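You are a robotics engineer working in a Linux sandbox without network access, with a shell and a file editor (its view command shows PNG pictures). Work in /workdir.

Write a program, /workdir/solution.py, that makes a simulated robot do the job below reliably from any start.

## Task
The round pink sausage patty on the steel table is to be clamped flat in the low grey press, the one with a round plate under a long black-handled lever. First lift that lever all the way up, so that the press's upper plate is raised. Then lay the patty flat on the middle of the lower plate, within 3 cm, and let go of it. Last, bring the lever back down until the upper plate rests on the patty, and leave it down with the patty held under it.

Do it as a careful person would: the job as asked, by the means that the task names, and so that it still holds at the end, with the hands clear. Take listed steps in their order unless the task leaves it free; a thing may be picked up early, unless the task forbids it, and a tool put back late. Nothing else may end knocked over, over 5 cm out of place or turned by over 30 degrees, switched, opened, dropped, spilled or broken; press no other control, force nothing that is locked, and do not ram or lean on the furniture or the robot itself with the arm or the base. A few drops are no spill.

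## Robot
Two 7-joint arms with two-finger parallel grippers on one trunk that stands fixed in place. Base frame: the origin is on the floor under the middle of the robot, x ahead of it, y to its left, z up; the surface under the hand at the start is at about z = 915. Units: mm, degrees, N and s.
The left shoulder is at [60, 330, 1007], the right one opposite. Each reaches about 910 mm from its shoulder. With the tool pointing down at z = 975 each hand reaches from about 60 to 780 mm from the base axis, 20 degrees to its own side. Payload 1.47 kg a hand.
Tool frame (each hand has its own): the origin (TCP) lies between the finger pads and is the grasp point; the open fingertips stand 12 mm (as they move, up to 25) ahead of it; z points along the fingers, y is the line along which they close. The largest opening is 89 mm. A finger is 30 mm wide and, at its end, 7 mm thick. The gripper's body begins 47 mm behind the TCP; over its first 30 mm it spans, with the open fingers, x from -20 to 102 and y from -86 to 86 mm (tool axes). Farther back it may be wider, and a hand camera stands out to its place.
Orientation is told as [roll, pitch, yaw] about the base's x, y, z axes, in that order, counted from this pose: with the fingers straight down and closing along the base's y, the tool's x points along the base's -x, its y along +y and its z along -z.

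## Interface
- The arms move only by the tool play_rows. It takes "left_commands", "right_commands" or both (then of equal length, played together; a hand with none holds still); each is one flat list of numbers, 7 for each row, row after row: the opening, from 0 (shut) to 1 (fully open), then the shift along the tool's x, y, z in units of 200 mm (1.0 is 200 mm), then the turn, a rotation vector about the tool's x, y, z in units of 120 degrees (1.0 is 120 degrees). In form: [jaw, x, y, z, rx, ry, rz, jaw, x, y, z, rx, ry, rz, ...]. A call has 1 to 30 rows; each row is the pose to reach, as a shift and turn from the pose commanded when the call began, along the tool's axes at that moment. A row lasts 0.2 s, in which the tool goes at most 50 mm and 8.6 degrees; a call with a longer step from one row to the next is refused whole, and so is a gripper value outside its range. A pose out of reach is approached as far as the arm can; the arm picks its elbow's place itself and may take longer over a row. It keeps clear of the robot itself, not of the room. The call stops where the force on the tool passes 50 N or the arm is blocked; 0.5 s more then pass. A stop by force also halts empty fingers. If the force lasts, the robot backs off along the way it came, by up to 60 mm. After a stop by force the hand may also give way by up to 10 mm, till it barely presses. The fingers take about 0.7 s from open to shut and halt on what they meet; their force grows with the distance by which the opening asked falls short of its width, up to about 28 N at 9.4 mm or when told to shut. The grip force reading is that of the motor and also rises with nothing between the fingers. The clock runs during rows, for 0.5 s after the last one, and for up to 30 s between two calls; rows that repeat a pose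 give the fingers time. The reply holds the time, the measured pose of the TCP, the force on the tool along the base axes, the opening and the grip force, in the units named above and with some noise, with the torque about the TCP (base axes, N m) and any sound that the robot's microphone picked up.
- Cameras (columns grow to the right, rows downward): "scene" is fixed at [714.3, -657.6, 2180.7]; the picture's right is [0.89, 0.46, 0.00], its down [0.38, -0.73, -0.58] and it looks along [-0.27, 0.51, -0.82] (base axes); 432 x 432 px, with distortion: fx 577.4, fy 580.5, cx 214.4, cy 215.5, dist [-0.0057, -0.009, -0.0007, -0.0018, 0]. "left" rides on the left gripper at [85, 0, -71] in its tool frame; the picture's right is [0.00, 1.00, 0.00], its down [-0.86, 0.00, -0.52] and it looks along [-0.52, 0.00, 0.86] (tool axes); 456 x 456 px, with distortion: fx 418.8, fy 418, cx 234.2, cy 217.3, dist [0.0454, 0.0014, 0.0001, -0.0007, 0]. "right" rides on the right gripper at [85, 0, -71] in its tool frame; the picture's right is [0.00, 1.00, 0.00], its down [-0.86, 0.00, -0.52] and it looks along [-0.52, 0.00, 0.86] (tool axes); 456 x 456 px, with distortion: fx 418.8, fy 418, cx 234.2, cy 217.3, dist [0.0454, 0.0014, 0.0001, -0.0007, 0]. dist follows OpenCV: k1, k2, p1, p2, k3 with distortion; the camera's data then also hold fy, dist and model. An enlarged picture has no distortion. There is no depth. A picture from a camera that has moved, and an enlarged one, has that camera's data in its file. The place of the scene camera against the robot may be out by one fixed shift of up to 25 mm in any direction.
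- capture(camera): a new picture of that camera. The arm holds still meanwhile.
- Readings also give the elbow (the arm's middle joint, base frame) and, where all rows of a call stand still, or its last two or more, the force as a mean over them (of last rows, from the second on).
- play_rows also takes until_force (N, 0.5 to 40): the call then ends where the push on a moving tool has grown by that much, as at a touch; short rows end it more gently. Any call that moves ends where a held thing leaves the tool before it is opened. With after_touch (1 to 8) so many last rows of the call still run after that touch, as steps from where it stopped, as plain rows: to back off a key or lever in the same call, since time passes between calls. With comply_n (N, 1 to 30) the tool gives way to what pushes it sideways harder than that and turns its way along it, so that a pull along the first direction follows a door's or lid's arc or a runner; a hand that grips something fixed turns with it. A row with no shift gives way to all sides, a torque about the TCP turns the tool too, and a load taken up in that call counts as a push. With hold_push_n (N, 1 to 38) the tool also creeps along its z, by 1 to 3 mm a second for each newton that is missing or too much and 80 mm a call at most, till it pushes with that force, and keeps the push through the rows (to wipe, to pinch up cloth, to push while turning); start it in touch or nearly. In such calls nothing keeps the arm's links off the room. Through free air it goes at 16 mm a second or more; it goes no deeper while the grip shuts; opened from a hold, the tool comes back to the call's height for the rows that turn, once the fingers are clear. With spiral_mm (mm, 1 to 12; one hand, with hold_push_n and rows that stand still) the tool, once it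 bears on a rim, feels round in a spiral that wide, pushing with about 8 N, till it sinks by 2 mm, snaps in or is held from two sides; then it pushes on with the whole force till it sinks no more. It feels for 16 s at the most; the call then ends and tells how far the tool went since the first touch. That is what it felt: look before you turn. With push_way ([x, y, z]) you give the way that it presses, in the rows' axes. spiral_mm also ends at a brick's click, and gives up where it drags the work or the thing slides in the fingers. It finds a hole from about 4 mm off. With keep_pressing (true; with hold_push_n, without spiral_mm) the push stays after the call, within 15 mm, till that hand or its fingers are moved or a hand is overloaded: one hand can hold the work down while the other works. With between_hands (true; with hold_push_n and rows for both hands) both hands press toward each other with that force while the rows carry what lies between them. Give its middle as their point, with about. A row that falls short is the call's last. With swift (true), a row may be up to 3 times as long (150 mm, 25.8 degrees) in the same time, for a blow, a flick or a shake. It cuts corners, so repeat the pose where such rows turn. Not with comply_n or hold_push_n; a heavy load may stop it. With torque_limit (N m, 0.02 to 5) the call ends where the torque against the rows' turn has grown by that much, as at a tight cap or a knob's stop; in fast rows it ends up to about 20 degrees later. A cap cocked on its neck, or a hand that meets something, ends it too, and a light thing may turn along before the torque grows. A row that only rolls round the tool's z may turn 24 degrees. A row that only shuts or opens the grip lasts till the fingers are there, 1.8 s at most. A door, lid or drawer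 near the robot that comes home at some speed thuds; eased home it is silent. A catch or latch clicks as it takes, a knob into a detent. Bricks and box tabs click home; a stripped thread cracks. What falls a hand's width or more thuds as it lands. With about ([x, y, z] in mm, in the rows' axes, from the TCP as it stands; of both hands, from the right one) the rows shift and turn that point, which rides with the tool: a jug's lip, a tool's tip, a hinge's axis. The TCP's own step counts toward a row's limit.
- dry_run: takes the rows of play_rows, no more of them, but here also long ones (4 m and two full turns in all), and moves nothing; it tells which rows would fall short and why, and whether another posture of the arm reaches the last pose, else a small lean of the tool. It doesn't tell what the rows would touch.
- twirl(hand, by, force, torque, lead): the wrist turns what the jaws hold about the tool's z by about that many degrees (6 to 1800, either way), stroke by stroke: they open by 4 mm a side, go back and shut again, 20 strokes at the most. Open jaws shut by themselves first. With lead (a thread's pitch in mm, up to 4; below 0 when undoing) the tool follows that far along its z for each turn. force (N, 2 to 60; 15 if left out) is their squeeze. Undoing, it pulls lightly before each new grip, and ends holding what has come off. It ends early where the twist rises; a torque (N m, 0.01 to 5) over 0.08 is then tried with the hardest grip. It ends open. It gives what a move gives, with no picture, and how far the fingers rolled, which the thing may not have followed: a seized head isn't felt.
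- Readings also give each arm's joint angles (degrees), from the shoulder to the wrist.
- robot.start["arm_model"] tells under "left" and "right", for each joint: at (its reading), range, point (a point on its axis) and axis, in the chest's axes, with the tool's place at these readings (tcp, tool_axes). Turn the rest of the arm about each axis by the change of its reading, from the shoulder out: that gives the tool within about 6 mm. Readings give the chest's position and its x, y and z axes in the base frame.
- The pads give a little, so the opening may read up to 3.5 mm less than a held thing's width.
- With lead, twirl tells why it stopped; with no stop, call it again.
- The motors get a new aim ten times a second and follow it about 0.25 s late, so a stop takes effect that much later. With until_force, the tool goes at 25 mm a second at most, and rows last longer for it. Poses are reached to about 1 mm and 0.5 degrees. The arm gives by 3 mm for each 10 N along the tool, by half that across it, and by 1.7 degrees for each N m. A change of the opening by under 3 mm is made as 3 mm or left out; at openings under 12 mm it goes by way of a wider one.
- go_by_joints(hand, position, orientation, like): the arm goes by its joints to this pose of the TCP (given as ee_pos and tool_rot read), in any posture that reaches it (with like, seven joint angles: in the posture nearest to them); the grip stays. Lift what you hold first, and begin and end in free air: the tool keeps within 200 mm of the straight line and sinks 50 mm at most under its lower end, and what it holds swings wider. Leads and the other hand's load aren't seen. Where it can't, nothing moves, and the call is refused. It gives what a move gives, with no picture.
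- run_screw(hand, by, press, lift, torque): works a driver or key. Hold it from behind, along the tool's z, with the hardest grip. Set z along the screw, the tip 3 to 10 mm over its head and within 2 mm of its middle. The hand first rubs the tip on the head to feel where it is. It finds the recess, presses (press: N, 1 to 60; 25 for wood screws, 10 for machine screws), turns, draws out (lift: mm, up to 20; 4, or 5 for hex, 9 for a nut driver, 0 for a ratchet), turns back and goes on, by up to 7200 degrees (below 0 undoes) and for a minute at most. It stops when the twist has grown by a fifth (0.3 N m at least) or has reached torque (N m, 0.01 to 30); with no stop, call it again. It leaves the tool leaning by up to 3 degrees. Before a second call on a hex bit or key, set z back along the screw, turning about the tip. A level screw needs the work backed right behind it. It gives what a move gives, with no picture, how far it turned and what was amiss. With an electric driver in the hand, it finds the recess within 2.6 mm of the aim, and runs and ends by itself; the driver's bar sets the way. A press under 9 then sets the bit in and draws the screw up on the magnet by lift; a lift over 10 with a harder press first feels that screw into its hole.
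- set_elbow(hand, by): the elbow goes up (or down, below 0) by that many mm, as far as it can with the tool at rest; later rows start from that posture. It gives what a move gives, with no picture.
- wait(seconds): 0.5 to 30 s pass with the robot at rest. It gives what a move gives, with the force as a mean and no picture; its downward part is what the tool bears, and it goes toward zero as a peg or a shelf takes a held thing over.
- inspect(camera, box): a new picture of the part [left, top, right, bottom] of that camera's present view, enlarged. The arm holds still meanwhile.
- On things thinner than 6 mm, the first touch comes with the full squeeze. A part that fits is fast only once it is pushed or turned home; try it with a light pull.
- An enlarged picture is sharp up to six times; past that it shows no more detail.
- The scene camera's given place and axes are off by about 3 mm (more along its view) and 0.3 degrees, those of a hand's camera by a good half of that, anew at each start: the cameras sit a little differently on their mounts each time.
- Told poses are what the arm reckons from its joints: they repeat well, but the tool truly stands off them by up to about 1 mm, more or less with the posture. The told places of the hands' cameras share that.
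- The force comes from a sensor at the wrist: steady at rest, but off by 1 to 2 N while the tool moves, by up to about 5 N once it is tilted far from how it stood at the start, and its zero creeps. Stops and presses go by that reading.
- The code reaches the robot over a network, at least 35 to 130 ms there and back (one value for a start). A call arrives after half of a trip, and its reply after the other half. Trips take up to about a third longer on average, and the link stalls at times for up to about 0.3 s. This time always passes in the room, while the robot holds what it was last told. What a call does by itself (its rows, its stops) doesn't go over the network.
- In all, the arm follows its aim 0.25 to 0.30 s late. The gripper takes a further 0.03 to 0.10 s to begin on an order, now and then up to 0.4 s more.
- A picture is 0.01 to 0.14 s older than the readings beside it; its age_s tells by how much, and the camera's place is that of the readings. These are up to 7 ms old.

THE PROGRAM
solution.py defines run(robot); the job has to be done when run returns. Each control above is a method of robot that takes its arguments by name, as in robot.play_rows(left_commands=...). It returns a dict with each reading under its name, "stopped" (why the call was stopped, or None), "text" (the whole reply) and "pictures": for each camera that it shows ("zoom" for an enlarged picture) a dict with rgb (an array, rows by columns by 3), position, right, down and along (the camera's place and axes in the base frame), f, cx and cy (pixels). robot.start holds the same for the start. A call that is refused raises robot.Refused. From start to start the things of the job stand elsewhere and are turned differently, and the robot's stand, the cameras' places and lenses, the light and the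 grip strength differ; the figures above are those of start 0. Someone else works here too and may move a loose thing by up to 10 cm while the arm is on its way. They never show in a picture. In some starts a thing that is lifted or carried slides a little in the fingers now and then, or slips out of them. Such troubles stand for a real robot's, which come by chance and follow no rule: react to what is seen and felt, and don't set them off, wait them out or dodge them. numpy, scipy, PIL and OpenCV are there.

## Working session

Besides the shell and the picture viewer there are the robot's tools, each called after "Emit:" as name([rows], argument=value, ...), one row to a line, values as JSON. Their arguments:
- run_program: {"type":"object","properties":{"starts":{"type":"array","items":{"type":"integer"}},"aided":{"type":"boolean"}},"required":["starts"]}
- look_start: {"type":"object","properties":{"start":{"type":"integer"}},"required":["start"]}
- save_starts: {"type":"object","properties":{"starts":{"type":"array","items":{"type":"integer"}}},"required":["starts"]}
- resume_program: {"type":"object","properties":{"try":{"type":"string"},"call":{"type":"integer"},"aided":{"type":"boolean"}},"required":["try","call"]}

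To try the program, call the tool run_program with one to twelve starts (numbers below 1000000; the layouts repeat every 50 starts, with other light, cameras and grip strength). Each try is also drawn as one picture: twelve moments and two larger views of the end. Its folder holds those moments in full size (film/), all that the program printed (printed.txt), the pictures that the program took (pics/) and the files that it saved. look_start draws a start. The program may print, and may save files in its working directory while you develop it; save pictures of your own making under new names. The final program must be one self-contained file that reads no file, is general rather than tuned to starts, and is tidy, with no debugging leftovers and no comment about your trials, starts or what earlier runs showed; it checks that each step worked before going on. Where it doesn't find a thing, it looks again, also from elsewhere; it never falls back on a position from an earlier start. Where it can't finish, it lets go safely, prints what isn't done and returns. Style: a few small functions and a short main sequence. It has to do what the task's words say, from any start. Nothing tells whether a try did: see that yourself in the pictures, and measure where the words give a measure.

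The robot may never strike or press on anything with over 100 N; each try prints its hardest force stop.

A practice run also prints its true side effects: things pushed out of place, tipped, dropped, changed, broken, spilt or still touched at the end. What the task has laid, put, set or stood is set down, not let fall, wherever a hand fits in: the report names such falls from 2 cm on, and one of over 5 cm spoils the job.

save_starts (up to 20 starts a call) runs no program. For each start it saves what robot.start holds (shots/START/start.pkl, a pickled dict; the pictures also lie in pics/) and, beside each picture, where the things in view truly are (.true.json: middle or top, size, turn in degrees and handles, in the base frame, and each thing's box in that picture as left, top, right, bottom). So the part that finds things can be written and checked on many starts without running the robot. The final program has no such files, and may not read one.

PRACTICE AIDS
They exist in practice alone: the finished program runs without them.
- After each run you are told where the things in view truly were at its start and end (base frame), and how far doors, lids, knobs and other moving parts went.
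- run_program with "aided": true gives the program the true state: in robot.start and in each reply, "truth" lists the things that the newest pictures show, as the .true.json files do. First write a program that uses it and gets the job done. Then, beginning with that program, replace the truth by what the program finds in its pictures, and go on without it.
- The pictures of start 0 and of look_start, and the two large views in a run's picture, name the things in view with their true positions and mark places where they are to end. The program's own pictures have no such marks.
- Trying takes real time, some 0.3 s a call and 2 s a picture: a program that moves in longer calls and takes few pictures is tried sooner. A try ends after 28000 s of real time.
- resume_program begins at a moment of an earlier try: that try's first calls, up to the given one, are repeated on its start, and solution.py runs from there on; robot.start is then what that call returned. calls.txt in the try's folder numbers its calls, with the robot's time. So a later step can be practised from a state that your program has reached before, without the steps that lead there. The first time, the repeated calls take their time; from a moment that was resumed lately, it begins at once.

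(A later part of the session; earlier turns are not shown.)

```bash
cd /workdir && sed -n 1,420p solution.py
```

```text
"""Raise the press's lever, lay the patty on the lower plate and clamp it there.

Lengths are in mm and angles in degrees. The press's own frame has its origin on the floor
under the hinge: u runs toward the handle, v along the hinge and z up.
"""
from collections import namedtuple
from contextlib import suppress

import cv2
import numpy as np
from scipy.ndimage import map_coordinates
from scipy.spatial.transform import Rotation

HANDS = ("left", "right")
OTHER = {"left": "right", "right": "left"}
TOOL_DOWN = np.diag([-1.0, 1.0, -1.0])
UP = np.array([0.0, 0.0, 1.0])
CAMERA_PLACE = np.array([85.0, 0.0, -71.0])
CAMERA_AXES = np.array([[0, 1, 0], [-0.857, 0, -0.516], [-0.516, 0, 0.857]])
JAW_OPEN, JAW_PATTY, JAW_CLEAR, JAW_BAR, JAW_CAGE = 89.0, 71.5, 56.0, 42.0, 30.0
PAD_MIDDLE, LEAN_IN = 6.0, 22.0
PARKED = np.array([0.0, -55.0, 0.0, 80.0, 0.0, 135.0, 0.0])

TABLE, BASE_TOP, TABLE_BACK, TABLE_FRONT = 915.0, 925.0, -385.0, 320.0
WORK_MIDDLE = np.array([520.0, 0.0, TABLE])
PLATE, PLATE_RADIUS, NEAR_ENOUGH = np.array([80.0, 0.0, 930.0]), 72.0, 20.0
HINGE = np.array([0.0, 0.0, 962.0])
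LEVER_REST, LEVER_UP, LEVER_ON_PATTY, LEVER_EMPTY = 5.0, 100.0, 1.0, -2.0
LEAST_FRICTION, HINGE_FRICTION, BEARING_TORQUE = 600.0, 9000.0, 2000.0
BAR_END, HANDLE_BEND, HANDLE_LENGTH, HANDLE_RADIUS = 233.0, 13.0, 130.0, 11.8
AT_HANDLE, AT_BAR, SHARED_SWING = (28.0, 100.0), (-110.0, -20.0), 35.0
PATTY_RADIUS, PATTY_HEIGHT, TAPER, FRUIT_RADIUS = 38.5, 13.0, 0.095, 37.0
RELAYS = [(u, v, TABLE) for u, v in ((-70, 170), (60, -140), (30, 165), (-65, -150), (200, -140), (200, 150))]
LOOKOUTS = [(u, v, TABLE) for u, v in
            ((20, -200), (-130, -380), (220, -170), (180, 130), (-100, 130), (240, -450), (-230, -120))]

rng = np.random.default_rng(0)


class Trouble(Exception):
    """A step that could not be done."""


# ---------------------------------------------------------------- shapes

def turn(axis, degrees):
    """Rotation matrices about "x", "y" or "z", one for each angle."""
    angles = np.asarray(degrees, float)
    vectors = np.radians(angles).reshape(-1, 1) * np.eye(3)["xyz".index(axis)]
    return Rotation.from_rotvec(vectors).as_matrix().reshape(angles.shape + (3, 3))


def spin(rotation):
    """The rotation vector of a rotation matrix."""
    return Rotation.from_matrix(rotation).as_rotvec(degrees=True)


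def unit(vectors):
    return vectors / np.linalg.norm(vectors, axis=-1, keepdims=True)


def block(u, v, z):
    """A solid is its middle, half sizes, slope and rounding; this one spans three ranges."""
    low, high = np.transpose([u, v, z])
    return (*(low + high) / 2, *(high - low) / 2, 0, 0)


def rod(a, b, radius, half_width=0):
    """A rounded solid from a to b, which have the same v."""
    along = np.subtract(b, a)
    slope = np.arctan2(along[2], along[0])
    return (*np.add(a, b) / 2, np.linalg.norm(along) / 2, half_width, 0, slope, radius)


BASES = [block((-42, 171), (v - 75, v + 75), (TABLE, BASE_TOP)) for v in (0, -420, 341)]
TABLE_TOP = [block((TABLE_BACK, TABLE_FRONT), (-1500, 640), (700, TABLE))]
BENCH = [
    # the press's hinge
    block((-32, 16), (-33, 33), (925, 979)),
    # the citrus press
    block((-28, 28), (-452, -388), (925, 1152)),
    block((28, 142), (-470, -370), (1035, 1086)),
    rod((12, -420, 1175), (-2, -420, 1245), 14, 26),
    rod((0, -420, 1132), (-45, -420, 1375), 15),
    rod((-45, -420, 1375), (-95, -420, 1490), 17),
    # the can opener
    block((-30, 10), (320, 362), (925, 1255)),
    block((-35, 122), (303, 378), (1105, 1172)),
    block((35, 66), (312, 450), (1172, 1345)),
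    # the tray, the tins, the glass, and the appliances past the citrus press
    block((-356, -120), (-285, 45), (915, 940)),
    block((-275, -205), (-235, -5), (940, 958)),
    block((-308, -228), (265, 441), (915, 1030)),
    block((180, 260), (-630, -550), (915, 1002)),
    block((-385, -290), (-1500, -450), (915, 1050)),
    block((-290, 0), (-1500, -600), (915, 1400)),
    block((0, 320), (-1500, -640), (915, 1000)),
]


def on_lever(angle, along, above=0.0, v=0.0):
    """The place, in the press's frame, of a point that rides on the lever."""
    c, s = np.cos(np.radians(angle)), np.sin(np.radians(angle))
    parts = np.broadcast_arrays(along * c - above * s, v, along * s + above * c)
    return HINGE + np.stack(parts, -1)


def on_handle(angle, along):
    """A point on the lever's axis, counted from the start of its handle."""
    bend = np.radians(HANDLE_BEND) * (along > 0)
    return on_lever(angle, BAR_END + along * np.cos(bend), along * np.sin(bend))


def lever_solids(angle):
    return [rod(HINGE, on_handle(angle, 0), 13, 3),
            rod(on_handle(angle, 0), on_handle(angle, HANDLE_LENGTH - 6), HANDLE_RADIUS),
            rod(on_lever(angle, 47, -14), on_lever(angle, 113, -14), 8, 33)]


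def distance(points, solids):
    """How far each point is from the nearest solid, up to 120 mm."""
    u, v, z = points.reshape(-1, 3).T.astype(np.float32, order="C")
    low, high = np.array([[w.min(), w.max()] for w in (u, v, z)]).T
    nearest = np.full(len(u), 120, np.float32)
    for solid in np.array(solids, np.float32):
        middle, half, slope, rounding = solid[:3], solid[3:6], solid[6], solid[7]
        span = (np.linalg.norm(half) if slope else half) + rounding + 120
        if (middle - span > high).any() or (middle + span < low).any():
            continue
        du, dv, dz = u - middle[0], v - middle[1], z - middle[2]
        if slope:
            du, dz = du * np.cos(slope) + dz * np.sin(slope), dz * np.cos(slope) - du * np.sin(slope)
        out = [np.maximum(np.abs(d) - h, 0) for d, h in zip((du, dv, dz), half)]
        nearest = np.minimum(nearest, np.sqrt(out[0] ** 2 + out[1] ** 2 + out[2] ** 2) - rounding)
    return nearest.reshape(points.shape[:-1])


def rest_height(places):
    """How high a patty's middle lies there: on the table, a base or the lower plate, or across an edge."""
    off_base = distance(places * [1, 1, 0] + TABLE * UP, BASES)
    off_plate = np.linalg.norm((places - PLATE)[..., :2], axis=-1) - PLATE_RADIUS
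    return np.maximum(np.interp(off_base, [15, PATTY_RADIUS], [BASE_TOP, TABLE]),
                      np.interp(off_plate, [15, PATTY_RADIUS], [PLATE[2], TABLE]))


class Press:
    """Where the press stands, and what is known to lie around it."""

    def __init__(self, x, y, yaw):
        self.stand = np.array([x, y, yaw])
        self.origin, self.axes = np.array([x, y, 0.0]), turn("z", yaw)
        self.angle, self.friction = LEVER_REST, HINGE_FRICTION
        self.fruit, self.patty, self.vain_pinches, self.doubt = [], None, [], 0

    def to_base(self, points):
        return self.origin + np.asarray(points) @ self.axes.T

    def to_own(self, points):
        return (np.asarray(points) - self.origin) @ self.axes

    def solids(self, angle=None):
        fruit = [rod(p, p, FRUIT_RADIUS + 2) for p in map(self.to_own, self.fruit)]
        patty = [] if self.patty is None else [(*self.to_own(self.patty), *[PATTY_RADIUS] * 2, PATTY_HEIGHT, 0, 0)]
        return BENCH + fruit + patty + lever_solids(self.angle if angle is None else angle)


# ---------------------------------------------------------------- the robot's body

# link, place from the shoulder with all joints at zero (y counts outward), radius
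ARM_BALLS = np.array([
    (0, 0, 0, -200, 58), (0, 0, 0, -110, 58), (1, 0, 0, -20, 62), (2, 0, -78, 10, 52),
    (2, 0, -72, 100, 52), (2, 0, 0, 130, 52), (2, 0, 0, 190, 52), (3, 25, 0, 245, 56),
    (3, 52, 0, 293, 58), (4, 45, 62, 300, 52), (4, 0, 55, 375, 52), (4, -25, 0, 410, 50),
    (5, -25, 0, 475, 48), (5, -25, 15, 535, 52), (5, -25, 35, 590, 52), (5, -25, 30, 635, 56),
    (6, -35, -10, 635, 50), (6, -70, 0, 635, 48), (6, -101, 0, 612, 42), (6, -101, 0, 665, 42)], float)
BALL_KILOS, HAND_KILOS = {5: 1.9, 8: 1.6, 11: 1.7, 14: 1.3, 19: 1.3}, 1.1
GRAVITY = -9.81 * UP
JOINT_TORQUES = 1000 * np.array([48.5, 48.5, 29, 29, 29, 19, 19])
FINGER_BALLS = 14


def fingertip(opening):
    """How far the fingertips stand ahead of the TCP."""
    return np.sqrt(55 ** 2 - (opening / 2 - 9) ** 2) - 30


def hand_balls(opening):
    """Balls that cover the gripper, fingers first: place, radius and the gap each should keep."""
    half, tip = opening / 2, fingertip(opening)
    fingers = [(x, half + 3.5, max(tip, fingertip(JAW_PATTY)) - 4.5, 4.5, 7) for x in (-11, 0, 11)]
    fingers += [(x, half + 7, tip - back, 8.5, 7) for x in (-7.5, 7.5) for back in (17, 31)]
    body = [(0, half + out, tip - back, 13, 15) for out, back in ((14, 47), (26, 62), (36, 76))]
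    body += [(0, 28, -68, 26, 18), (0, 22, -100, 33, 18), (0, 12, -135, 39, 18)]
    middle = [(0, 0, -68, 24, 18), (0, 0, -170, 48, 20), (-42, 0, -93, 22, 15),
              (-42, 0, -110, 22, 15), (93, 0, -82, 21, 18), (65, 0, -105, 12, 18)]
    mirror = np.array([1, -1, 1, 1, 1])
    return np.vstack([fingers, fingers * mirror, body, body * mirror, middle])


def carried(points, place, axes):
    """Points of the tool's frame in the base frame, for many poses at once."""
    return place[..., None, :] + points @ np.swapaxes(axes, -1, -2)


class Arm:
    """Kinematics of one arm, for many postures at once."""

    def __init__(self, start, hand):
        model = start["arm_model"][hand]
        chest, origin = np.array(start["chest axes"]), np.array(start["chest position"])
        self.at, self.limits = np.array(model["at"]), np.array(model["range"]).T
        self.points = np.array(model["point"]) @ chest + origin
        self.axes = unit(np.array(model["axis"]) @ chest)
        self.tcp = np.array(model["tcp"]) @ chest + origin
        self.tool = Rotation.from_matrix((np.array(model["tool_axes"]) @ chest).T).as_matrix()
        self.shoulder = self.points[0]
        self.link = ARM_BALLS[:, 0].astype(int)
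        upright = self.shoulder + ARM_BALLS[:, 1:4] * [1, np.sign(self.shoulder[1]), 1]
        turns, shifts = (part[0, self.link] for part in self.links(np.zeros((1, 7))))
        self.ball_places = np.einsum("bji,bj->bi", turns, upright - shifts)

    def links(self, q):
        """Each link's turn and shift from where it was at the start."""
        turns, shifts = [np.tile(np.eye(3), (len(q), 1, 1))], [np.zeros((len(q), 3))]
        for point, axis, angle in zip(self.points, self.axes, np.radians(q - self.at).T):
            cross, angle = np.cross(np.eye(3), axis), angle[:, None, None]
            joint = np.eye(3) + np.sin(angle) * cross + (1 - np.cos(angle)) * (cross @ cross)
            turns.append(turns[-1] @ joint)
            shifts.append(shifts[-1] + (turns[-2] - turns[-1]) @ point)
        return np.stack(turns, 1), np.stack(shifts, 1)

    def pose(self, q):
        """The tool's place and axes, and the places of the balls that cover the arm."""
        turns, shifts = self.links(q)
        balls = np.einsum("nbij,bj->nbi", turns[:, self.link], self.ball_places) + shifts[:, self.link]
        return turns[:, 7] @ self.tcp + shifts[:, 7], turns[:, 7] @ self.tool, balls

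    def joints(self, q):
        """The tool's place and axes, and each joint's place and axis."""
        turns, shifts = self.links(q)
        points = np.einsum("njab,jb->nja", turns[:, :7], self.points) + shifts[:, :7]
        spins = np.einsum("njab,jb->nja", turns[:, :7], self.axes)
        return turns[:, 7] @ self.tcp + shifts[:, 7], turns[:, 7] @ self.tool, points, spins

    def strength(self, q, force):
        """How many times a force on the tool the joints could bear, on top of the arm's own weight."""
        tcp, tool, points, spins = self.joints(q)

        def torques(at, push, link=7):
            return (np.cross(at[:, None] - points, push[..., None, :]) * spins).sum(2) * (np.arange(7) < link)

        balls = self.pose(q)[2]
        weight = torques(tcp - 110 * tool[..., 2], HAND_KILOS * GRAVITY)
        weight += sum(torques(balls[:, i], kilos * GRAVITY, self.link[i]) for i, kilos in BALL_KILOS.items())
        load = torques(tcp, force)
        return ((JOINT_TORQUES - weight * np.sign(load)) / np.maximum(np.abs(load), 1)).min(1)

    def solve(self, q, place, axes, rounds):
        """Postures that reach the poses with the least joint motion from q, and how far they miss."""
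        for _ in range(rounds):
            tcp, tool, points, spins = self.joints(q)
            effect = np.concatenate([np.cross(spins, tcp[:, None] - points) / 300, spins], 2)
            error = np.c_[(place - tcp) / 300, np.cross(tool, axes, axis=1).sum(2) / 2]
            weight = np.swapaxes(effect, 1, 2) @ effect + 1e-3 * np.eye(6)
            step = np.degrees(effect @ np.linalg.solve(weight, error[..., None]))[..., 0]
            q = np.clip(q + step / np.maximum(1, np.abs(step).max(1, keepdims=True) / 30), *self.limits)
        return q, np.linalg.norm(place - tcp, axis=1) + 100 * np.linalg.norm(tool - axes, axis=(1, 2))

    def spare_reach(self, place, axes):
        """How much farther the wrist could be stretched at these poses."""
        offset = place - 247 * axes[..., 2] - self.shoulder
        along = (offset * axes[..., 2]).sum(-1)
        across = np.sqrt(np.maximum((offset ** 2).sum(-1) - along ** 2, 0))
        return 646 - np.hypot(along, across - 76)


class Space:
    """What one arm has to keep clear of. Room is 1 where all gaps are as wide as wanted, 0 at a touch."""

    def __init__(self, press, arm, other, other_q, opening, least_gap=0.0):
        self.press, self.arm, self.hand = press, arm, hand_balls(opening)
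        self.gaps = np.maximum(self.hand[:, 4], least_gap)
        self.graze = np.outer(self.gaps < 10, 6 * UP)
        place, axes, balls = other.pose(other_q[None])
        hand = carried(np.array([[0, 0, -40], [0, 0, -130], [80, 0, -85]]), place, axes)
        places = press.to_own(np.r_[balls[0], hand[0]])
        self.robot = [rod(p, p, r) for p, r in zip(places, np.r_[ARM_BALLS[:, 4], 90, 65, 35])]
        self.robot += [rod(*press.to_own([[0, 0, 700], [0, 0, 1600]]), 32),
                       rod(*press.to_own([[0, 0, 1660], [0, 0, 1900]]), 130)]

    def hand_room(self, place, axes, angle=None):
        balls = self.press.to_own(carried(self.hand[:, :3], place, axes))
        above = balls[..., 2:] - self.hand[:, 3:4] > BASE_TOP + 1
        gaps = np.minimum.reduce([distance(balls + self.graze, TABLE_TOP), distance(balls + self.graze * above, BASES),
                                  distance(balls, self.press.solids(angle) + self.robot)])
        return ((gaps - self.hand[:, 3]) / self.gaps).min(1)

    def arm_room(self, q, angle=None):
        place, axes, balls = self.arm.pose(q)
        moving, radius = balls[:, 3:], ARM_BALLS[3:, 4]
        gaps = distance(self.press.to_own(moving), self.press.solids(angle) + self.robot + BASES + TABLE_TOP)
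        x, y, z = np.moveaxis(moving, -1, 0)
        gaps = np.minimum.reduce([gaps, x + 330, 780 - np.abs(y), z - 760]) - radius
        body = self.hand[FINGER_BALLS - 1:]
        apart = np.linalg.norm(carried(body[:, :3], place, axes)[:, :, None] - balls[:, None, :14], axis=3)
        own = (apart - body[:, 3, None] - ARM_BALLS[:14, 4]).min((1, 2))
        return np.minimum(gaps.min(1), own) / 40


# ---------------------------------------------------------------- seeing

def project(picture, points):
    """Row and column at which a picture shows points of the base frame."""
    frame = np.array([picture["right"], picture["down"], picture["along"]])
    x, y, depth = np.moveaxis((points - picture["position"]) @ frame.T, -1, 0)
    x, y = x / np.maximum(depth, 1), y / np.maximum(depth, 1)
    k1, k2, p1, p2 = picture.get("dist", np.zeros(4))[:4]
    square = np.minimum(x * x + y * y, 1)
    gain = 1 + (k1 + k2 * square) * square + 2 * (p1 * y + p2 * x)
    return np.array([picture["cy"] + picture.get("fy", picture["f"]) * (y * gain + p1 * square),
                     picture["cx"] + picture["f"] * (x * gain + p2 * square)])


def sample(image, pixels):
    return map_coordinates(image, pixels, order=1)


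def blur(image, picture, place, size):
    """The image smoothed over a length that is measured at the given place."""
    pixels = size * picture["f"] / np.linalg.norm(place - picture["position"])
    return cv2.GaussianBlur(image, (0, 0), max(pixels, 0.7))


def brightness(picture):
    return np.log(picture["rgb"].max(2).astype(np.float32) + 20)


def pinkness(picture):
    red, green, blue = np.moveaxis(picture["rgb"].astype(np.float32), 2, 0)
    usual = np.interp(red, [40, 140, 230, 255], [22, 60, 60, 36])
    pink = (red - green - 0.8 * (green - blue)) / usual
    not_brown = (blue + 14 - 0.42 * red) / 6
    return ((pink - 0.2) / 0.6).clip(0, 1) * not_brown.clip(0, 1)


def orangeness(picture):
    red, green, blue = np.moveaxis(picture["rgb"].astype(np.float32), 2, 0)
    return ((red - blue) / (red + 40) / 0.3 - 1).clip(0, 1) * (green - blue > 0.25 * (red - blue))


def grid(*ranges):
    return np.stack(np.meshgrid(*ranges, indexing="ij"), -1).reshape(-1, len(ranges))


def ring(radius, count):
    return turn("z", np.arange(count) * 360 / count) @ [radius, 0, 0]


def posed(stands, points):
    """Points of the press's frame in the base frame, for rows of the press's x, y and yaw."""
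    return carried(points, stands * [1, 1, 0], turn("z", stands[:, 2]))


def edge_match(picture, image, places, ways):
    """How well the image's edges run along the given ways at these places."""
    pixels = project(picture, places)
    along = project(picture, places + unit(ways)) - pixels
    along /= np.maximum(np.hypot(*along), 1e-6)
    slope = [sample(part, pixels) for part in np.gradient(image)]
    across = np.abs(slope[0] * along[1] - slope[1] * along[0])
    lengthwise = np.abs(slope[0] * along[0] + slope[1] * along[1])
    return (np.sqrt(across) - np.sqrt(lengthwise)).mean(-1)


def rod_match(picture, image, axis):
    """How well the image shows both sides of a part of the lever, given as points on its axis."""
    way = axis[..., -1:, :] - axis[..., :1, :]
    across = HANDLE_RADIUS * unit(np.cross(way, axis - picture["position"]))
    return edge_match(picture, image, np.concatenate([axis + across, axis - across], -2), way)


def lever_axes(angle):
    return on_lever(angle, np.linspace(50, 220, 8)), on_handle(angle, np.linspace(10, 120, 8))


def press_match(picture, image, stands):
    """How well the image shows the closed press at each stand; every part of it has to show."""
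    corners = np.array([[-41, -74.5, 0], [169, -74.5, 0], [169, 74.5, 0], [-41, 74.5, 0]]) + BASE_TOP * UP
    sides = np.roll(corners, 1, 0) - corners
    outline = (corners + np.linspace(0.07, 0.93, 8)[:, None, None] * sides).reshape(-1, 3)
    rim, turned = ring(PLATE_RADIUS, 24), stands * [0, 0, 1]
    parts = [edge_match(picture, image, posed(stands, outline), posed(turned, np.tile(sides, (8, 1)))),
             edge_match(picture, image, posed(stands, PLATE + rim), posed(turned, np.cross(UP, rim)))]
    parts += [rod_match(picture, image, posed(stands, axis)) for axis in lever_axes(LEVER_REST)]
    return np.sqrt(np.maximum(parts, 0)).mean(0) ** 2


def press_guesses(picture):
    """Stands at which a dark handle would lie at the end of a brighter bar, with the table clear of the robot."""
    handle = on_handle(LEVER_REST, np.array([65, 15, 115]))
    bar = on_lever(LEVER_REST, np.array([218, 170, 120, 60]), 8)
    image = blur(brightness(picture), picture, WORK_MIDDLE, 3)
    spots = grid(np.arange(50, 1150, 6), np.arange(-600, 600, 6), [handle[0, 2]])
    level = sample(image, project(picture, spots))
    spots = spots[(level > 0) & (level < np.percentile(level[level > 0], 45))]
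    found = []
    for yaw in np.arange(0, 360, 1.5):
        shifts = (np.r_[handle, bar] - handle[0]) @ turn("z", yaw).T
        level = sample(image, project(picture, spots[:, None] + shifts))
        contrast = np.minimum(np.median(level[:, 3:], 1) - level[:, :3].max(1), level[:, 3] - level[:, 1])
        hinges = spots[(contrast > 0.65) & (level.min(1) > 0), :2] - turn("z", yaw)[:2, 0] * handle[0, 0]
        u = (np.array([[0, 330], [0, -330]]) - hinges[:, None]) @ turn("z", yaw)[:2, 0]
        hinges = hinges[((u > TABLE_FRONT).all(1) | (u < TABLE_BACK).all(1)) & (np.hypot(*hinges.T) < 950)]
        found.append(np.c_[hinges, np.full(len(hinges), yaw)])
    return np.concatenate(found)


def refine_stand(picture, stands):
    """How well the press matches at the best stand near the given ones, and that stand."""
    for size in (4, 4, 2.5, 2.5, 1.5, 1, 1):
```

```bash
cd /workdir && sed -n 420,850p solution.py
```

```text
    for size in (4, 4, 2.5, 2.5, 1.5, 1, 1):
        match = press_match(picture, blur(brightness(picture), picture, WORK_MIDDLE, size), stands)
        best = stands[np.argsort(-match)[:12]]
        steps = rng.normal(0, 0.6 * size, (40 * len(best), 3)) * [1, 1, 0.3]
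        steps[:, :2] -= 120 * np.radians(steps[:, 2:]) * turn("z", best[0, 2])[:2, 1]
        stands = np.r_[best, np.tile(best, (40, 1)) + steps]
    return match.max(), *best[0]


def fit_press(picture, stands):
    """The press that matches best at or near the given stands, or None if it doesn't show."""
    image = blur(brightness(picture), picture, WORK_MIDDLE, 4)
    match = [m for k in range(0, len(stands), 2000) for m in press_match(picture, image, stands[k:k + 2000])]
    stands, fits = stands[np.argsort(match)[::-1]], [(0, 0, 0, 0)]
    while len(stands) and len(fits) <= 24:
        alike = np.linalg.norm((stands - stands[0]) * [1, 1, 5], axis=1) < 25
        fits.append(refine_stand(picture, stands[alike][:12]))
        stands = stands[~alike]
    best, *stand = max(fits)
    return Press(*stand) if best > 0.13 else None


def lever_angle(picture, press):
    """The angle at which a picture shows the lever's sides and the start of its dark handle, or None."""
    angles = np.arange(-4, 108, 0.5)[:, None]
    image = blur(brightness(picture), picture, WORK_MIDDLE, 2.5)
    bar, handle, seam = map(press.to_base, (*lever_axes(angles), on_handle(angles, np.array([8, -4]))))
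    light, dark, step = (sample(image, project(picture, part)) for part in (bar, handle, seam))
    match = (rod_match(picture, image, bar) + rod_match(picture, image, handle)) * (1 + np.diff(step)[:, 0].clip(0, 1))
    match *= (np.median(light, 1) > np.median(dark, 1)) & (np.median(dark, 1) > 0)
    return angles[match.argmax(), 0] if match.max() > 0.25 else None


def disc_steps(picture, image, centres, radius, height, width, axes=np.eye(3)[None]):
    """How far the image steps down along the outline of a tapered disc that stands at each centre.

    On the near side the step may lie past the disc's mirror image in the steel."""
    out, up = carried(ring(1, 36), np.zeros(3), axes), axes[:, None, :, 2]
    sight = picture["position"] - centres[:, None]
    facing = (((sight * out).sum(2) - radius) * height / (sight * up).sum(2) / (TAPER * radius))[..., None]
    foot, to_top = centres[:, None] + radius * out, height * up - TAPER * radius * out
    rim = foot + to_top * (facing < -1)
    mirrored = rim + to_top * [1, 1, -1] * (facing > 1)
    deep, inner, outer, past = (sample(image, project(picture, places + d * out))
                                for places, d in ((rim, -14), (rim, -width), (rim, width), (mirrored, width)))
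    return (np.minimum(inner, deep + 0.15) - (outer + past) / 2).clip(0.05, 0.7)


def find_disc(picture, image, centres, radius, height):
    """The best place for a disc, at or near the given centres, and the share of its outline that shows."""
    fill = sample(blur(image, picture, centres.mean(0), 15), project(picture, centres))
    centres = centres[fill >= min(0.1, fill.max())]
    for width in (5, 3, 2, 2):
        smooth = blur(image, picture, centres.mean(0), width / 2)
        best = centres[disc_steps(picture, smooth, centres, radius, height, width).sum(1).argmax()]
        centres = best + grid(*[np.linspace(-1, 1, 13) * width] * 2, [0])
    return best, (disc_steps(picture, smooth, best[None], radius, height, 4) > 0.3).mean()


def on_bench(press, near=WORK_MIDDLE, within=1000):
    """Places on the table, and on the press's base and lower plate, at which a thing may lie."""
    own = grid(np.arange(-370, TABLE_FRONT, 4), np.arange(-640, 640, 4), [TABLE])
    own[:, 2] = rest_height(own)
    places = press.to_base(own)
    return places[(places[:, 0] < 950) & (np.linalg.norm(places - near, axis=1) < within)]


def apart_from(places, spots, gap):
    for spot in spots:
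        places = places[np.linalg.norm(places - spot, axis=1) > gap]
    return places


def find_leaning(picture, image, near):
    """The place under the middle of a patty that leans on something, and the share of its outline that shows."""
    best = np.r_[near[:2], 0, 0]
    for width in (9, 9, 7, 5, 4, 3, 3):
        tries = best + rng.normal(0, 1.5 * width, (800, 4)) * rng.random((800, 1))
        axes = turn("x", tries[:, 2].clip(-50, 50)) @ turn("y", tries[:, 3].clip(-50, 50))
        centres = np.c_[tries[:, :2], TABLE + PATTY_RADIUS * np.hypot(*axes[:, :2, 2].T)]
        smooth = blur(image, picture, near, width / 2)
        steps = disc_steps(picture, smooth, centres, PATTY_RADIUS, PATTY_HEIGHT, width, axes)
        pick = steps.sum(1).argmax()
        best = tries[pick]
    return np.r_[best[:2], near[2]], (steps[pick] > 0.3).mean()


def find_patty(picture, places, least=0.5):
    """The middle of the patty's underside, if the picture shows it at or near one of the places."""
    image = pinkness(picture)
    place, shown = find_disc(picture, image, places, PATTY_RADIUS, PATTY_HEIGHT)
    if 0.3 < shown < 0.8:
        under, whole = find_leaning(picture, image, place)
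        if whole > 0.9:
            return under
    return place if shown >= least else None


def note_fruit(picture, press):
    """Enter the orange halves among the press's surroundings, as far as the picture shows them."""
    places, image = on_bench(press), orangeness(picture)
    for _ in range(3):
        place, shown = find_disc(picture, image, places, FRUIT_RADIUS, FRUIT_RADIUS / 3)
        places = apart_from(places, [place], 1.8 * FRUIT_RADIUS)
        sight = place + np.arange(5, 700, 10)[:, None] * unit(picture["position"] - place)
        if shown > 0.5 and distance(press.to_own(sight), BENCH + BASES).min() > 5:
            press.fruit = [old for old in press.fruit if np.linalg.norm(old - place) > FRUIT_RADIUS] + [place]


# ---------------------------------------------------------------- planning

# A task turns rows of choices (numbers from 0 to 1) into ways: tool poses, the force on the tool at
# each of them, the room that only the task can judge, a cost, and the lever's angle at each pose.
Task = namedtuple("Task", "ways size opening least_gap", defaults=[0.0])
Ways = namedtuple("Ways", "places axes forces room cost angles")
Plan = namedtuple("Plan", "score room hand opening choice q places axes")
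Move = namedtuple("Move", "task goal plan")
# where a hand may take the lever, from which of its sides (0 is that of +v), and the torque that it needs
Hold = namedtuple("Hold", "stretch sides torque", defaults=[AT_HANDLE, (0, 1), HINGE_FRICTION])
# the stages of a way
HOVER, NEAR, GRASP, LIFTED, OVER, RELEASE = 0, 1, 2, 3, -4, -3
HOPELESS, LEAST_ROOM = -0.6, 0.15
# ever harder searches, each with the room that makes the next one needless
EFFORTS = ((1, 0.9), (4, 0.7), (6, 0.55), (6, 0.4), (6, 0.0))


def between(low, high, share):
    return low + (high - low) * share


def screen(space, ways):
    """The ways, with the room that the gripper and the arm's length leave on each."""
    reach = space.arm.spare_reach(ways.places, ways.axes).min(1)
    room = np.minimum(ways.room, reach / np.where(reach > 0, 20, 60)).clip(max=1)
    for k, angle in enumerate(ways.angles):
        live = np.flatnonzero(room > HOPELESS)
        if len(live):
            room[live] = np.minimum(room[live], space.hand_room(ways.places[live, k], ways.axes[live, k], angle))
    return ways._replace(room=room)


def rate(space, ways, q, rounds):
    """Follow each way from the posture nearest to q: the least room on it, and its first posture."""
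    arm, room = space.arm, ways.room.copy()
    first = arm.solve(q, ways.places[:, 0], ways.axes[:, 0], rounds)[0]
    q = first.copy()
    for k, angle in enumerate(ways.angles):
        live = np.flatnonzero(room > HOPELESS)
        if not len(live):
            break
        solved, miss = arm.solve(q[live], ways.places[live, k], ways.axes[live, k], 5)
        jump = np.abs(solved - q[live]).max(1) * len(ways.angles)
        spare = np.minimum(solved - arm.limits[0], arm.limits[1] - solved).min(1)
        strength = np.interp(arm.strength(solved, ways.forces[live, k]), [0.35, 1, 1.4], [0, 0.92, 1])
        room[live] = np.minimum.reduce([room[live], space.arm_room(solved, angle), (spare - 10) / 14,
                                        (4 - miss) / 2, (900 - jump) / 300, strength])
        q[live] = solved
    return room, first


def merit(room, cost):
    return np.minimum(room, room / (1 + cost))


def search(hand, space, task, q_now, effort):
    """The best way found for one hand: random choices first, then choices near the best ones."""
    choices, seeds, found = rng.random((4000 * effort, task.size)), None, []
    for spread in np.geomspace(0.14, 0.015, 4 * effort):
        ways = screen(space, task.ways(choices))
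        order = np.argsort(rng.random(len(choices)) * 0.3 - merit(ways.room, ways.cost))
        picks = np.repeat(order[:100 * effort], 5) if seeds is None else order[:250]
        q = rng.uniform([-80, -50, -70, 40, -120, 0, -150], [80, 50, 70, 140, 120, 140, 150], (len(picks), 7))
        if seeds is not None:
            q = seeds[picks] + rng.normal(0, 5 + 120 * spread, q.shape)
        tried = Ways(*(part[picks] for part in ways[:-1]), ways.angles)
        room, q = rate(space, tried, q, 18 if seeds is None else 8)
        score = merit(room, tried.cost + np.abs(q - q_now).sum(1) / 4000)
        found += [Plan(score[i], room[i], hand, task.opening, choices[picks[i]], q[i], tried.places[i], tried.axes[i])
                  for i in np.argsort(-score)[:8]]
        found = sorted(found, key=lambda plan: -plan.score)[:8]
        if found[0].room <= HOPELESS:
            break
        choices = np.repeat([plan.choice for plan in found], 50, 0)
        choices = (choices + rng.normal(0, spread, choices.shape) * rng.exponential(1, choices.shape)).clip(0, 1)
        seeds = np.repeat([plan.q for plan in found], 50, 0)
    return found[0]


def joint_route(space, q_from, q_to, straight):
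    """Corner postures of a short and free path between two postures, or None."""
    def rooms(q):
        place, axes, _ = space.arm.pose(q)
        return np.minimum(space.hand_room(place, axes), space.arm_room(q)), place

    shares = np.linspace(0, 3, 46)
    blend = np.maximum(0, 1 - np.abs(shares[:, None] - np.arange(4)))
    ends = rooms(np.array([q_from, q_to]))[0]
    wanted = np.minimum(1.3, np.minimum(ends[0] + 1.5 * shares, ends[1] + 1.5 * (3 - shares)) - 0.15)
    best = np.linspace(q_from, q_to, 4)[None]
    if not straight:
        best[0, 1:3] += rng.normal(0, 15, (2, 7))
    for spread in (0, 15, 35, 20, 50, 25, 15, 35, 10, 15, 6, 10, 4):
        routes = np.tile(best, (12 if spread else 1, 1, 1))
        routes[len(best):, 1:3] += rng.normal(0, spread, (len(routes) - len(best), 2, 7))
        routes[:, 1:3] = routes[:, 1:3].clip(space.arm.limits[0] + 12, space.arm.limits[1] - 12)
        room, place = rooms((blend @ routes).reshape(-1, 7))
        room, place = room.reshape(len(routes), -1), place.reshape(len(routes), -1, 3)
        short = np.maximum(wanted - room, 0)
        length = np.linalg.norm(np.diff(place, axis=1), axis=2).sum(1) + np.abs(np.diff(routes, axis=1)).sum((1, 2))
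        order = np.argsort((short + 4 * short ** 2).sum(1) + length / 1000)
        best = routes[order[:8]]
        if not spread and not short.any():
            break
    return best[0] if (room[order[0]] >= np.minimum(wanted, 0.5) - 0.1).all() else None


def split_route(arm, corners):
    """Postures along a route, so near to each other in the joints and the tool's turn that the arm keeps to it."""
    for a, b in zip(corners, corners[1:]):
        axes = arm.pose(np.linspace(a, b, 11))[1]
        tool_turn = 10 * np.linalg.norm(spin(np.swapaxes(axes[:-1], 1, 2) @ axes[1:]), axis=1).max()
        yield from np.linspace(a, b, int(max(np.abs(b - a).max(), tool_turn) / 16) + 2)[1:]


def view_task(press, target):
    """Ways to point a hand's camera at a place from above."""
    def ways(choices):
        heading, lean, roll, far = choices.T
        camera = turn("z", 360 * heading) @ turn("y", 40 * lean) @ turn("z", 360 * roll) @ TOOL_DOWN
        axes = camera @ Rotation.from_matrix(CAMERA_AXES).as_matrix()
        places = target - between(360, 460, far)[:, None] * camera[:, :, 2] - axes @ CAMERA_PLACE
        cost = 0.3 * lean + 0.1 * far
        return Ways(places[:, None], axes[:, None], 0 * places[:, None], np.ones_like(cost), cost, [press.angle])
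    return Task(ways, 4, JAW_OPEN, 45 + press.doubt)


def cage_poses(press, choices, angles, hold=Hold()):
    """Tool poses with one finger on each face of the lever, at these angles of it."""
    side, flip, along, slant_a, slant_b, roll_a, roll_b = choices.T[..., None]
    side, along, shares = between(*hold.sides, side), between(*hold.stretch, along), angles / LEVER_UP
    slope = angles + HANDLE_BEND * (along > 0)
    slant = between(-60, 60, between(slant_a, slant_b, shares))
    roll = between(-32, 32, between(roll_a, roll_b, shares))
    crosswise = turn("x", 90 + 180 * (side > 0.5)) @ turn("z", 180 * (flip > 0.5))
    axes = press.axes @ turn("y", -slope) @ turn("x", roll) @ turn("z", slant) @ crosswise
    return press.to_base(on_handle(angles, along)) - PAD_MIDDLE * axes[..., 2], axes


def lever_task(press, goal, hold=Hold()):
    """Ways to come up to the lever, swing it to the goal angle and leave it."""
    angles = between(press.angle, goal, np.r_[0, 0, np.linspace(0, 1, 11), 1, 1])
    back = np.r_[90, 45, np.zeros(11), 45, 90]

    def ways(choices):
        places, axes = cage_poses(press, choices, angles, hold)
        rolls = (2 * choices[:, 5:7] - 1) ** 2
        slants = (2 * choices[:, 3:5] - 1) ** 2
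        cost = 0.5 * (1 - choices[:, 2]) + 0.2 * rolls.sum(1) + 0.08 * slants.sum(1)
        onward = np.cross(places - press.to_base(HINGE), press.axes[:, 1]) * np.sign(goal - press.angle)
        forces = -hold.torque * onward / (onward ** 2).sum(2, keepdims=True) * (back == 0)[:, None]
        return Ways(places - back[:, None] * axes[..., 2], axes, forces, np.ones_like(cost), cost, angles)
    return Task(ways, 7, JAW_CLEAR)


def helper_task(press, plan):
    """Ways for a second hand to take the bar from the other side, clear of the first, and raise it along with it."""
    hold = Hold(AT_BAR, [float(plan.choice[0] < 0.5)] * 2, 0.4 * HINGE_FRICTION)
    alone = lever_task(press, press.angle + SHARED_SWING, hold)
    first, second = hand_balls(JAW_CAGE), hand_balls(JAW_BAR)

    def ways(choices):
        found = alone.ways(choices)
        places, axes = cage_poses(press, plan.choice[None], found.angles)
        for k in (GRASP, RELEASE):
            balls = [rod(p, p, r) for p, r in zip(carried(first[:, :3], places[0, k], axes[0, k]), first[:, 3])]
            gaps = distance(carried(second[:, :3], found.places[:, k], found.axes[:, k]), balls) - second[:, 3]
            found = found._replace(room=np.minimum(found.room, gaps.min(1) / 6))
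        return found
    return Task(ways, alone.size, JAW_BAR)


# at each stage of moving the patty: how far along it is, how its track may bend, and how far the hand stands off
SHARES = np.r_[0, 0, 0, np.linspace(0, 1, 31), 1, 1, 1]
BOW_AND_WAVE = 4 * (SHARES * (1 - SHARES))[:, None] * np.c_[SHARES ** 0, 2 - 4 * SHARES]
STAND_OFF = np.r_[85, 35, np.zeros(len(SHARES) - 4), 40, 85]


def on_patty(track, tilt, yaws, opening):
    """Tool poses that come up to a track of the patty, follow it with the fingertips just over it, and leave."""
    lean = np.radians(np.maximum(np.abs(tilt), 0.01))
    toward, tilted = np.where(tilt < 0, -1.0, 1.0), turn("y", tilt) @ TOOL_DOWN
    overlap = (np.minimum(9 / np.tan(lean), 30 * np.cos(lean)) - 9 * np.tan(lean)) / 2
    corner = np.stack([-15 * toward, 0 * tilt, np.full_like(tilt, fingertip(opening))], -1)
    offset = np.outer(toward * overlap, [1, 0, 0]) + 2 * UP - np.einsum("nij,nj->ni", tilted, corner)
    heading = turn("z", yaws)
    axes = heading @ tilted[:, None]
    return track + np.einsum("ntij,nj->nti", heading, offset) - STAND_OFF[:, None] * axes[..., 2], axes


def judge_track(press, track):
    """The room for the patty on each track, and a cost; both tell against passing over what it could slip onto."""
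    own = press.to_own(track[:, LIFTED:OVER + 1])
    leeway = (PATTY_RADIUS - np.linalg.norm(own - own[:, :1], axis=2)).clip(0)
    rim = own[:, ::2, None] + ring(PATTY_RADIUS - 6, 10) + 6 * UP
    gap = np.minimum(distance(rim, press.solids()).min(2) - 6, TABLE_FRONT - 15 - own[:, ::2, 0]) + leeway[:, ::2]
    beside = distance(own * [1, 1, 0] + BASE_TOP * UP, press.solids()) + leeway
    room = np.minimum(gap.min(1) / 8, np.interp(beside.min(1), [0, 22, 38], [0.2, 0.4, 1]))
    return room, 4 * (1 - beside / (PATTY_RADIUS + 5)).clip(0).mean(1)


def judge_pinch(press, patty, closing):
    """Less room along a line on which the fingers have come up empty, and a cost for closing along a slope."""
    sides = press.to_own([patty - 25 * closing, patty + 25 * closing])
    lean = max(0, 1 - distance(press.to_own(patty), press.solids()) / PATTY_RADIUS)
    left, right = rest_height(sides) - lean * distance(sides, press.solids())
    repeats = sum(1 + (np.abs(closing @ line) > 0.97) for place, line in press.vain_pinches
                  if np.linalg.norm(place - patty) < 12)
    return 0.65 ** repeats, np.abs(left - right) / 5


def carry_task(press, patty, goal):
    """Ways to pinch the patty by its rim, carry it flat and low to the goal or just beside it, and leave it."""
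    def ways(choices):
        tilt, yaw, swing, high, aside, side = choices[:, :6].T
        tilt, swing = between(-52, 52, tilt), between(-130, 130, swing)
        bends = 170 * (2 * choices[:, 6:].reshape(-1, 2, 2) - 1) ** [[1], [3]] @ np.eye(2, 3)
        aside = np.maximum(2 * aside - 1, 0)
        end = goal + 14 * aside[:, None] * turn("z", 360 * side)[:, :, 0]
        track = between(patty, end[:, None], SHARES[:, None]) + BOW_AND_WAVE @ bends
        track[:, LIFTED:OVER + 1, 2] = TABLE + between(27, 45, high)[:, None]
        places, axes = on_patty(track, tilt, between(-200, 200, yaw)[:, None] + np.outer(swing, SHARES), JAW_PATTY)
        room, cost = judge_track(press, track)
        pinch_room, pinch_cost = judge_pinch(press, patty, axes[:, GRASP, :, 1])
        cost += pinch_cost + 0.12 * high + 0.3 * aside
        cost += 0.4 * (tilt / 50) ** 2 + 0.1 * (swing / 130) ** 2 + np.linalg.norm(bends, axis=(1, 2)) / 1500
        return Ways(places, axes, 0 * places, np.minimum(room, pinch_room), cost, [press.angle] * len(SHARES))
    return Task(ways, 10, JAW_OPEN)


def slide_task(press, patty, goal):
    """Ways to set the fingertips on the patty and draw it along the table to the goal."""
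    def ways(choices):
        tilt, yaws = between(-52, 52, choices[:, 0]), between(-200, 200, choices[:, 1:]) + 0 * SHARES
        track = between(patty, goal, SHARES[:, None]) + (PATTY_HEIGHT - 5) * UP
        places, axes = on_patty(track, tilt, yaws, JAW_CAGE)
        return Ways(places, axes, 0 * places, np.ones_like(tilt), 0.3 * (tilt / 50) ** 2, [press.angle] * len(SHARES))
    return Task(ways, 2, JAW_CAGE)


def slide_spots(press, patty):
    """Spots on the table to which the patty can slide freely, the most open ones first."""
    spots = np.r_[patty[:2], TABLE] + np.r_[ring(70, 12), ring(130, 12)]
    own = press.to_own(np.linspace(patty, spots, 9)) * [1, 1, 0] + BASE_TOP * UP
    gaps = np.minimum([distance(own, press.solids()), distance(own, BASES)], PATTY_RADIUS + 8)
    free = (gaps > gaps[:, :1] - 2).all((0, 1)) & (gaps[:, -1] > PATTY_RADIUS).all(0)
    free &= own[-1, :, 0] < TABLE_FRONT - 70
    cost = np.linalg.norm(spots - WORK_MIDDLE, axis=1) / 6 - distance(own[-1] + 80 * UP, press.solids())
    return spots[free][np.argsort(cost[free])]


# ---------------------------------------------------------------- moving

class Body:
    """The robot, with its latest readings and the opening that each hand was last told."""

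    def __init__(self, robot):
        self.robot, self.readings = robot, robot.start
        self.arms = {hand: Arm(robot.start, hand) for hand in HANDS}
        self.jaw = {hand: JAW_OPEN for hand in HANDS}
        self.scene_shift = np.zeros(3)

    def read(self, hand, name):
        return np.array(self.readings[f"{hand}_{name}"], float)

    def pose(self, hand):
        turned = Rotation.from_euler("xyz", self.read(hand, "tool_rot"), degrees=True)
        return self.read(hand, "ee_pos"), turned.as_matrix() @ TOOL_DOWN

    def picture(self, camera):
        picture = dict(self.robot.capture(camera=camera)["pictures"][camera])
        picture["position"] = np.array(picture["position"]) + self.scene_shift * (camera == "scene")
        return picture

    def space(self, press, hand, opening, least_gap=0.0, other_q=PARKED):
        return Space(press, self.arms[hand], self.arms[OTHER[hand]], other_q, opening, least_gap)

    def play(self, hand, poses, **options):
        """Play one row for each pose after the first, at which the hand is taken to be; True unless stopped."""
        place, axes = poses[0]
        rows = [np.r_[self.jaw[hand] / JAW_OPEN, (p - place) @ axes / 200, spin(axes.T @ a) / 120] for p, a in poses]
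        self.readings = self.robot.play_rows(**{f"{hand}_commands": np.ravel(rows[1:]).tolist()}, **options)
        return not self.readings["stopped"]

    def follow(self, hand, places, axes, pace, told=None, **options):
        """Move through the poses, by at most pace mm a row; True unless stopped.

        An arm under load gives way, so its rows have to count from the pose that it was last told."""
        poses = [told or self.pose(hand)]
        for place, turned in zip(np.reshape(places, (-1, 3)), np.reshape(axes, (-1, 3, 3))):
            start, start_axes = poses[-1]
            twist = spin(start_axes.T @ turned)
            count = int(max(np.linalg.norm(place - start) / pace, np.linalg.norm(twist) / min(pace / 3, 6))) + 1
            poses += [(between(start, place, share),
                       start_axes @ Rotation.from_rotvec(twist * share, degrees=True).as_matrix())
                      for share in np.arange(1, count + 1) / count]
        return all(self.play(hand, poses[k:k + 31], **options) for k in range(0, len(poses) - 1, 30))

    def grip(self, hand, opening):
        """Move the fingers and tell the opening at which they halt."""
        if opening != self.jaw[hand]:
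            self.jaw[hand] = opening
            self.play(hand, [self.pose(hand)] * 4)
        return self.read(hand, "opening")

    def holds(self, hand, margin=0.7):
        return self.read(hand, "opening") > self.jaw[hand] + margin

    def has_bumped(self):
        """Whether the last move ended with a link of the arm against something."""
        return "arm on" in (self.readings["stopped"] or "")

    def way_back(self, press, hand):
        """The farthest pose, up to a finger's length behind the hand, to which its arm has room."""
        place, axes = self.pose(hand)
        places = place - np.outer(np.arange(0, 90, 5), axes[:, 2])
        q = self.arms[hand].solve(np.tile(self.read(hand, "joint angles"), (len(places), 1)), places, axes[None], 8)[0]
        room = np.minimum.accumulate(self.space(press, hand, self.jaw[hand]).arm_room(q))
        return places[room > min(room[0] - 0.05, LEAST_ROOM)][-1], axes

    def let_go(self, press, hand, opening):
        """Open the fingers and draw them back along their own length, dodging what they catch on."""
```

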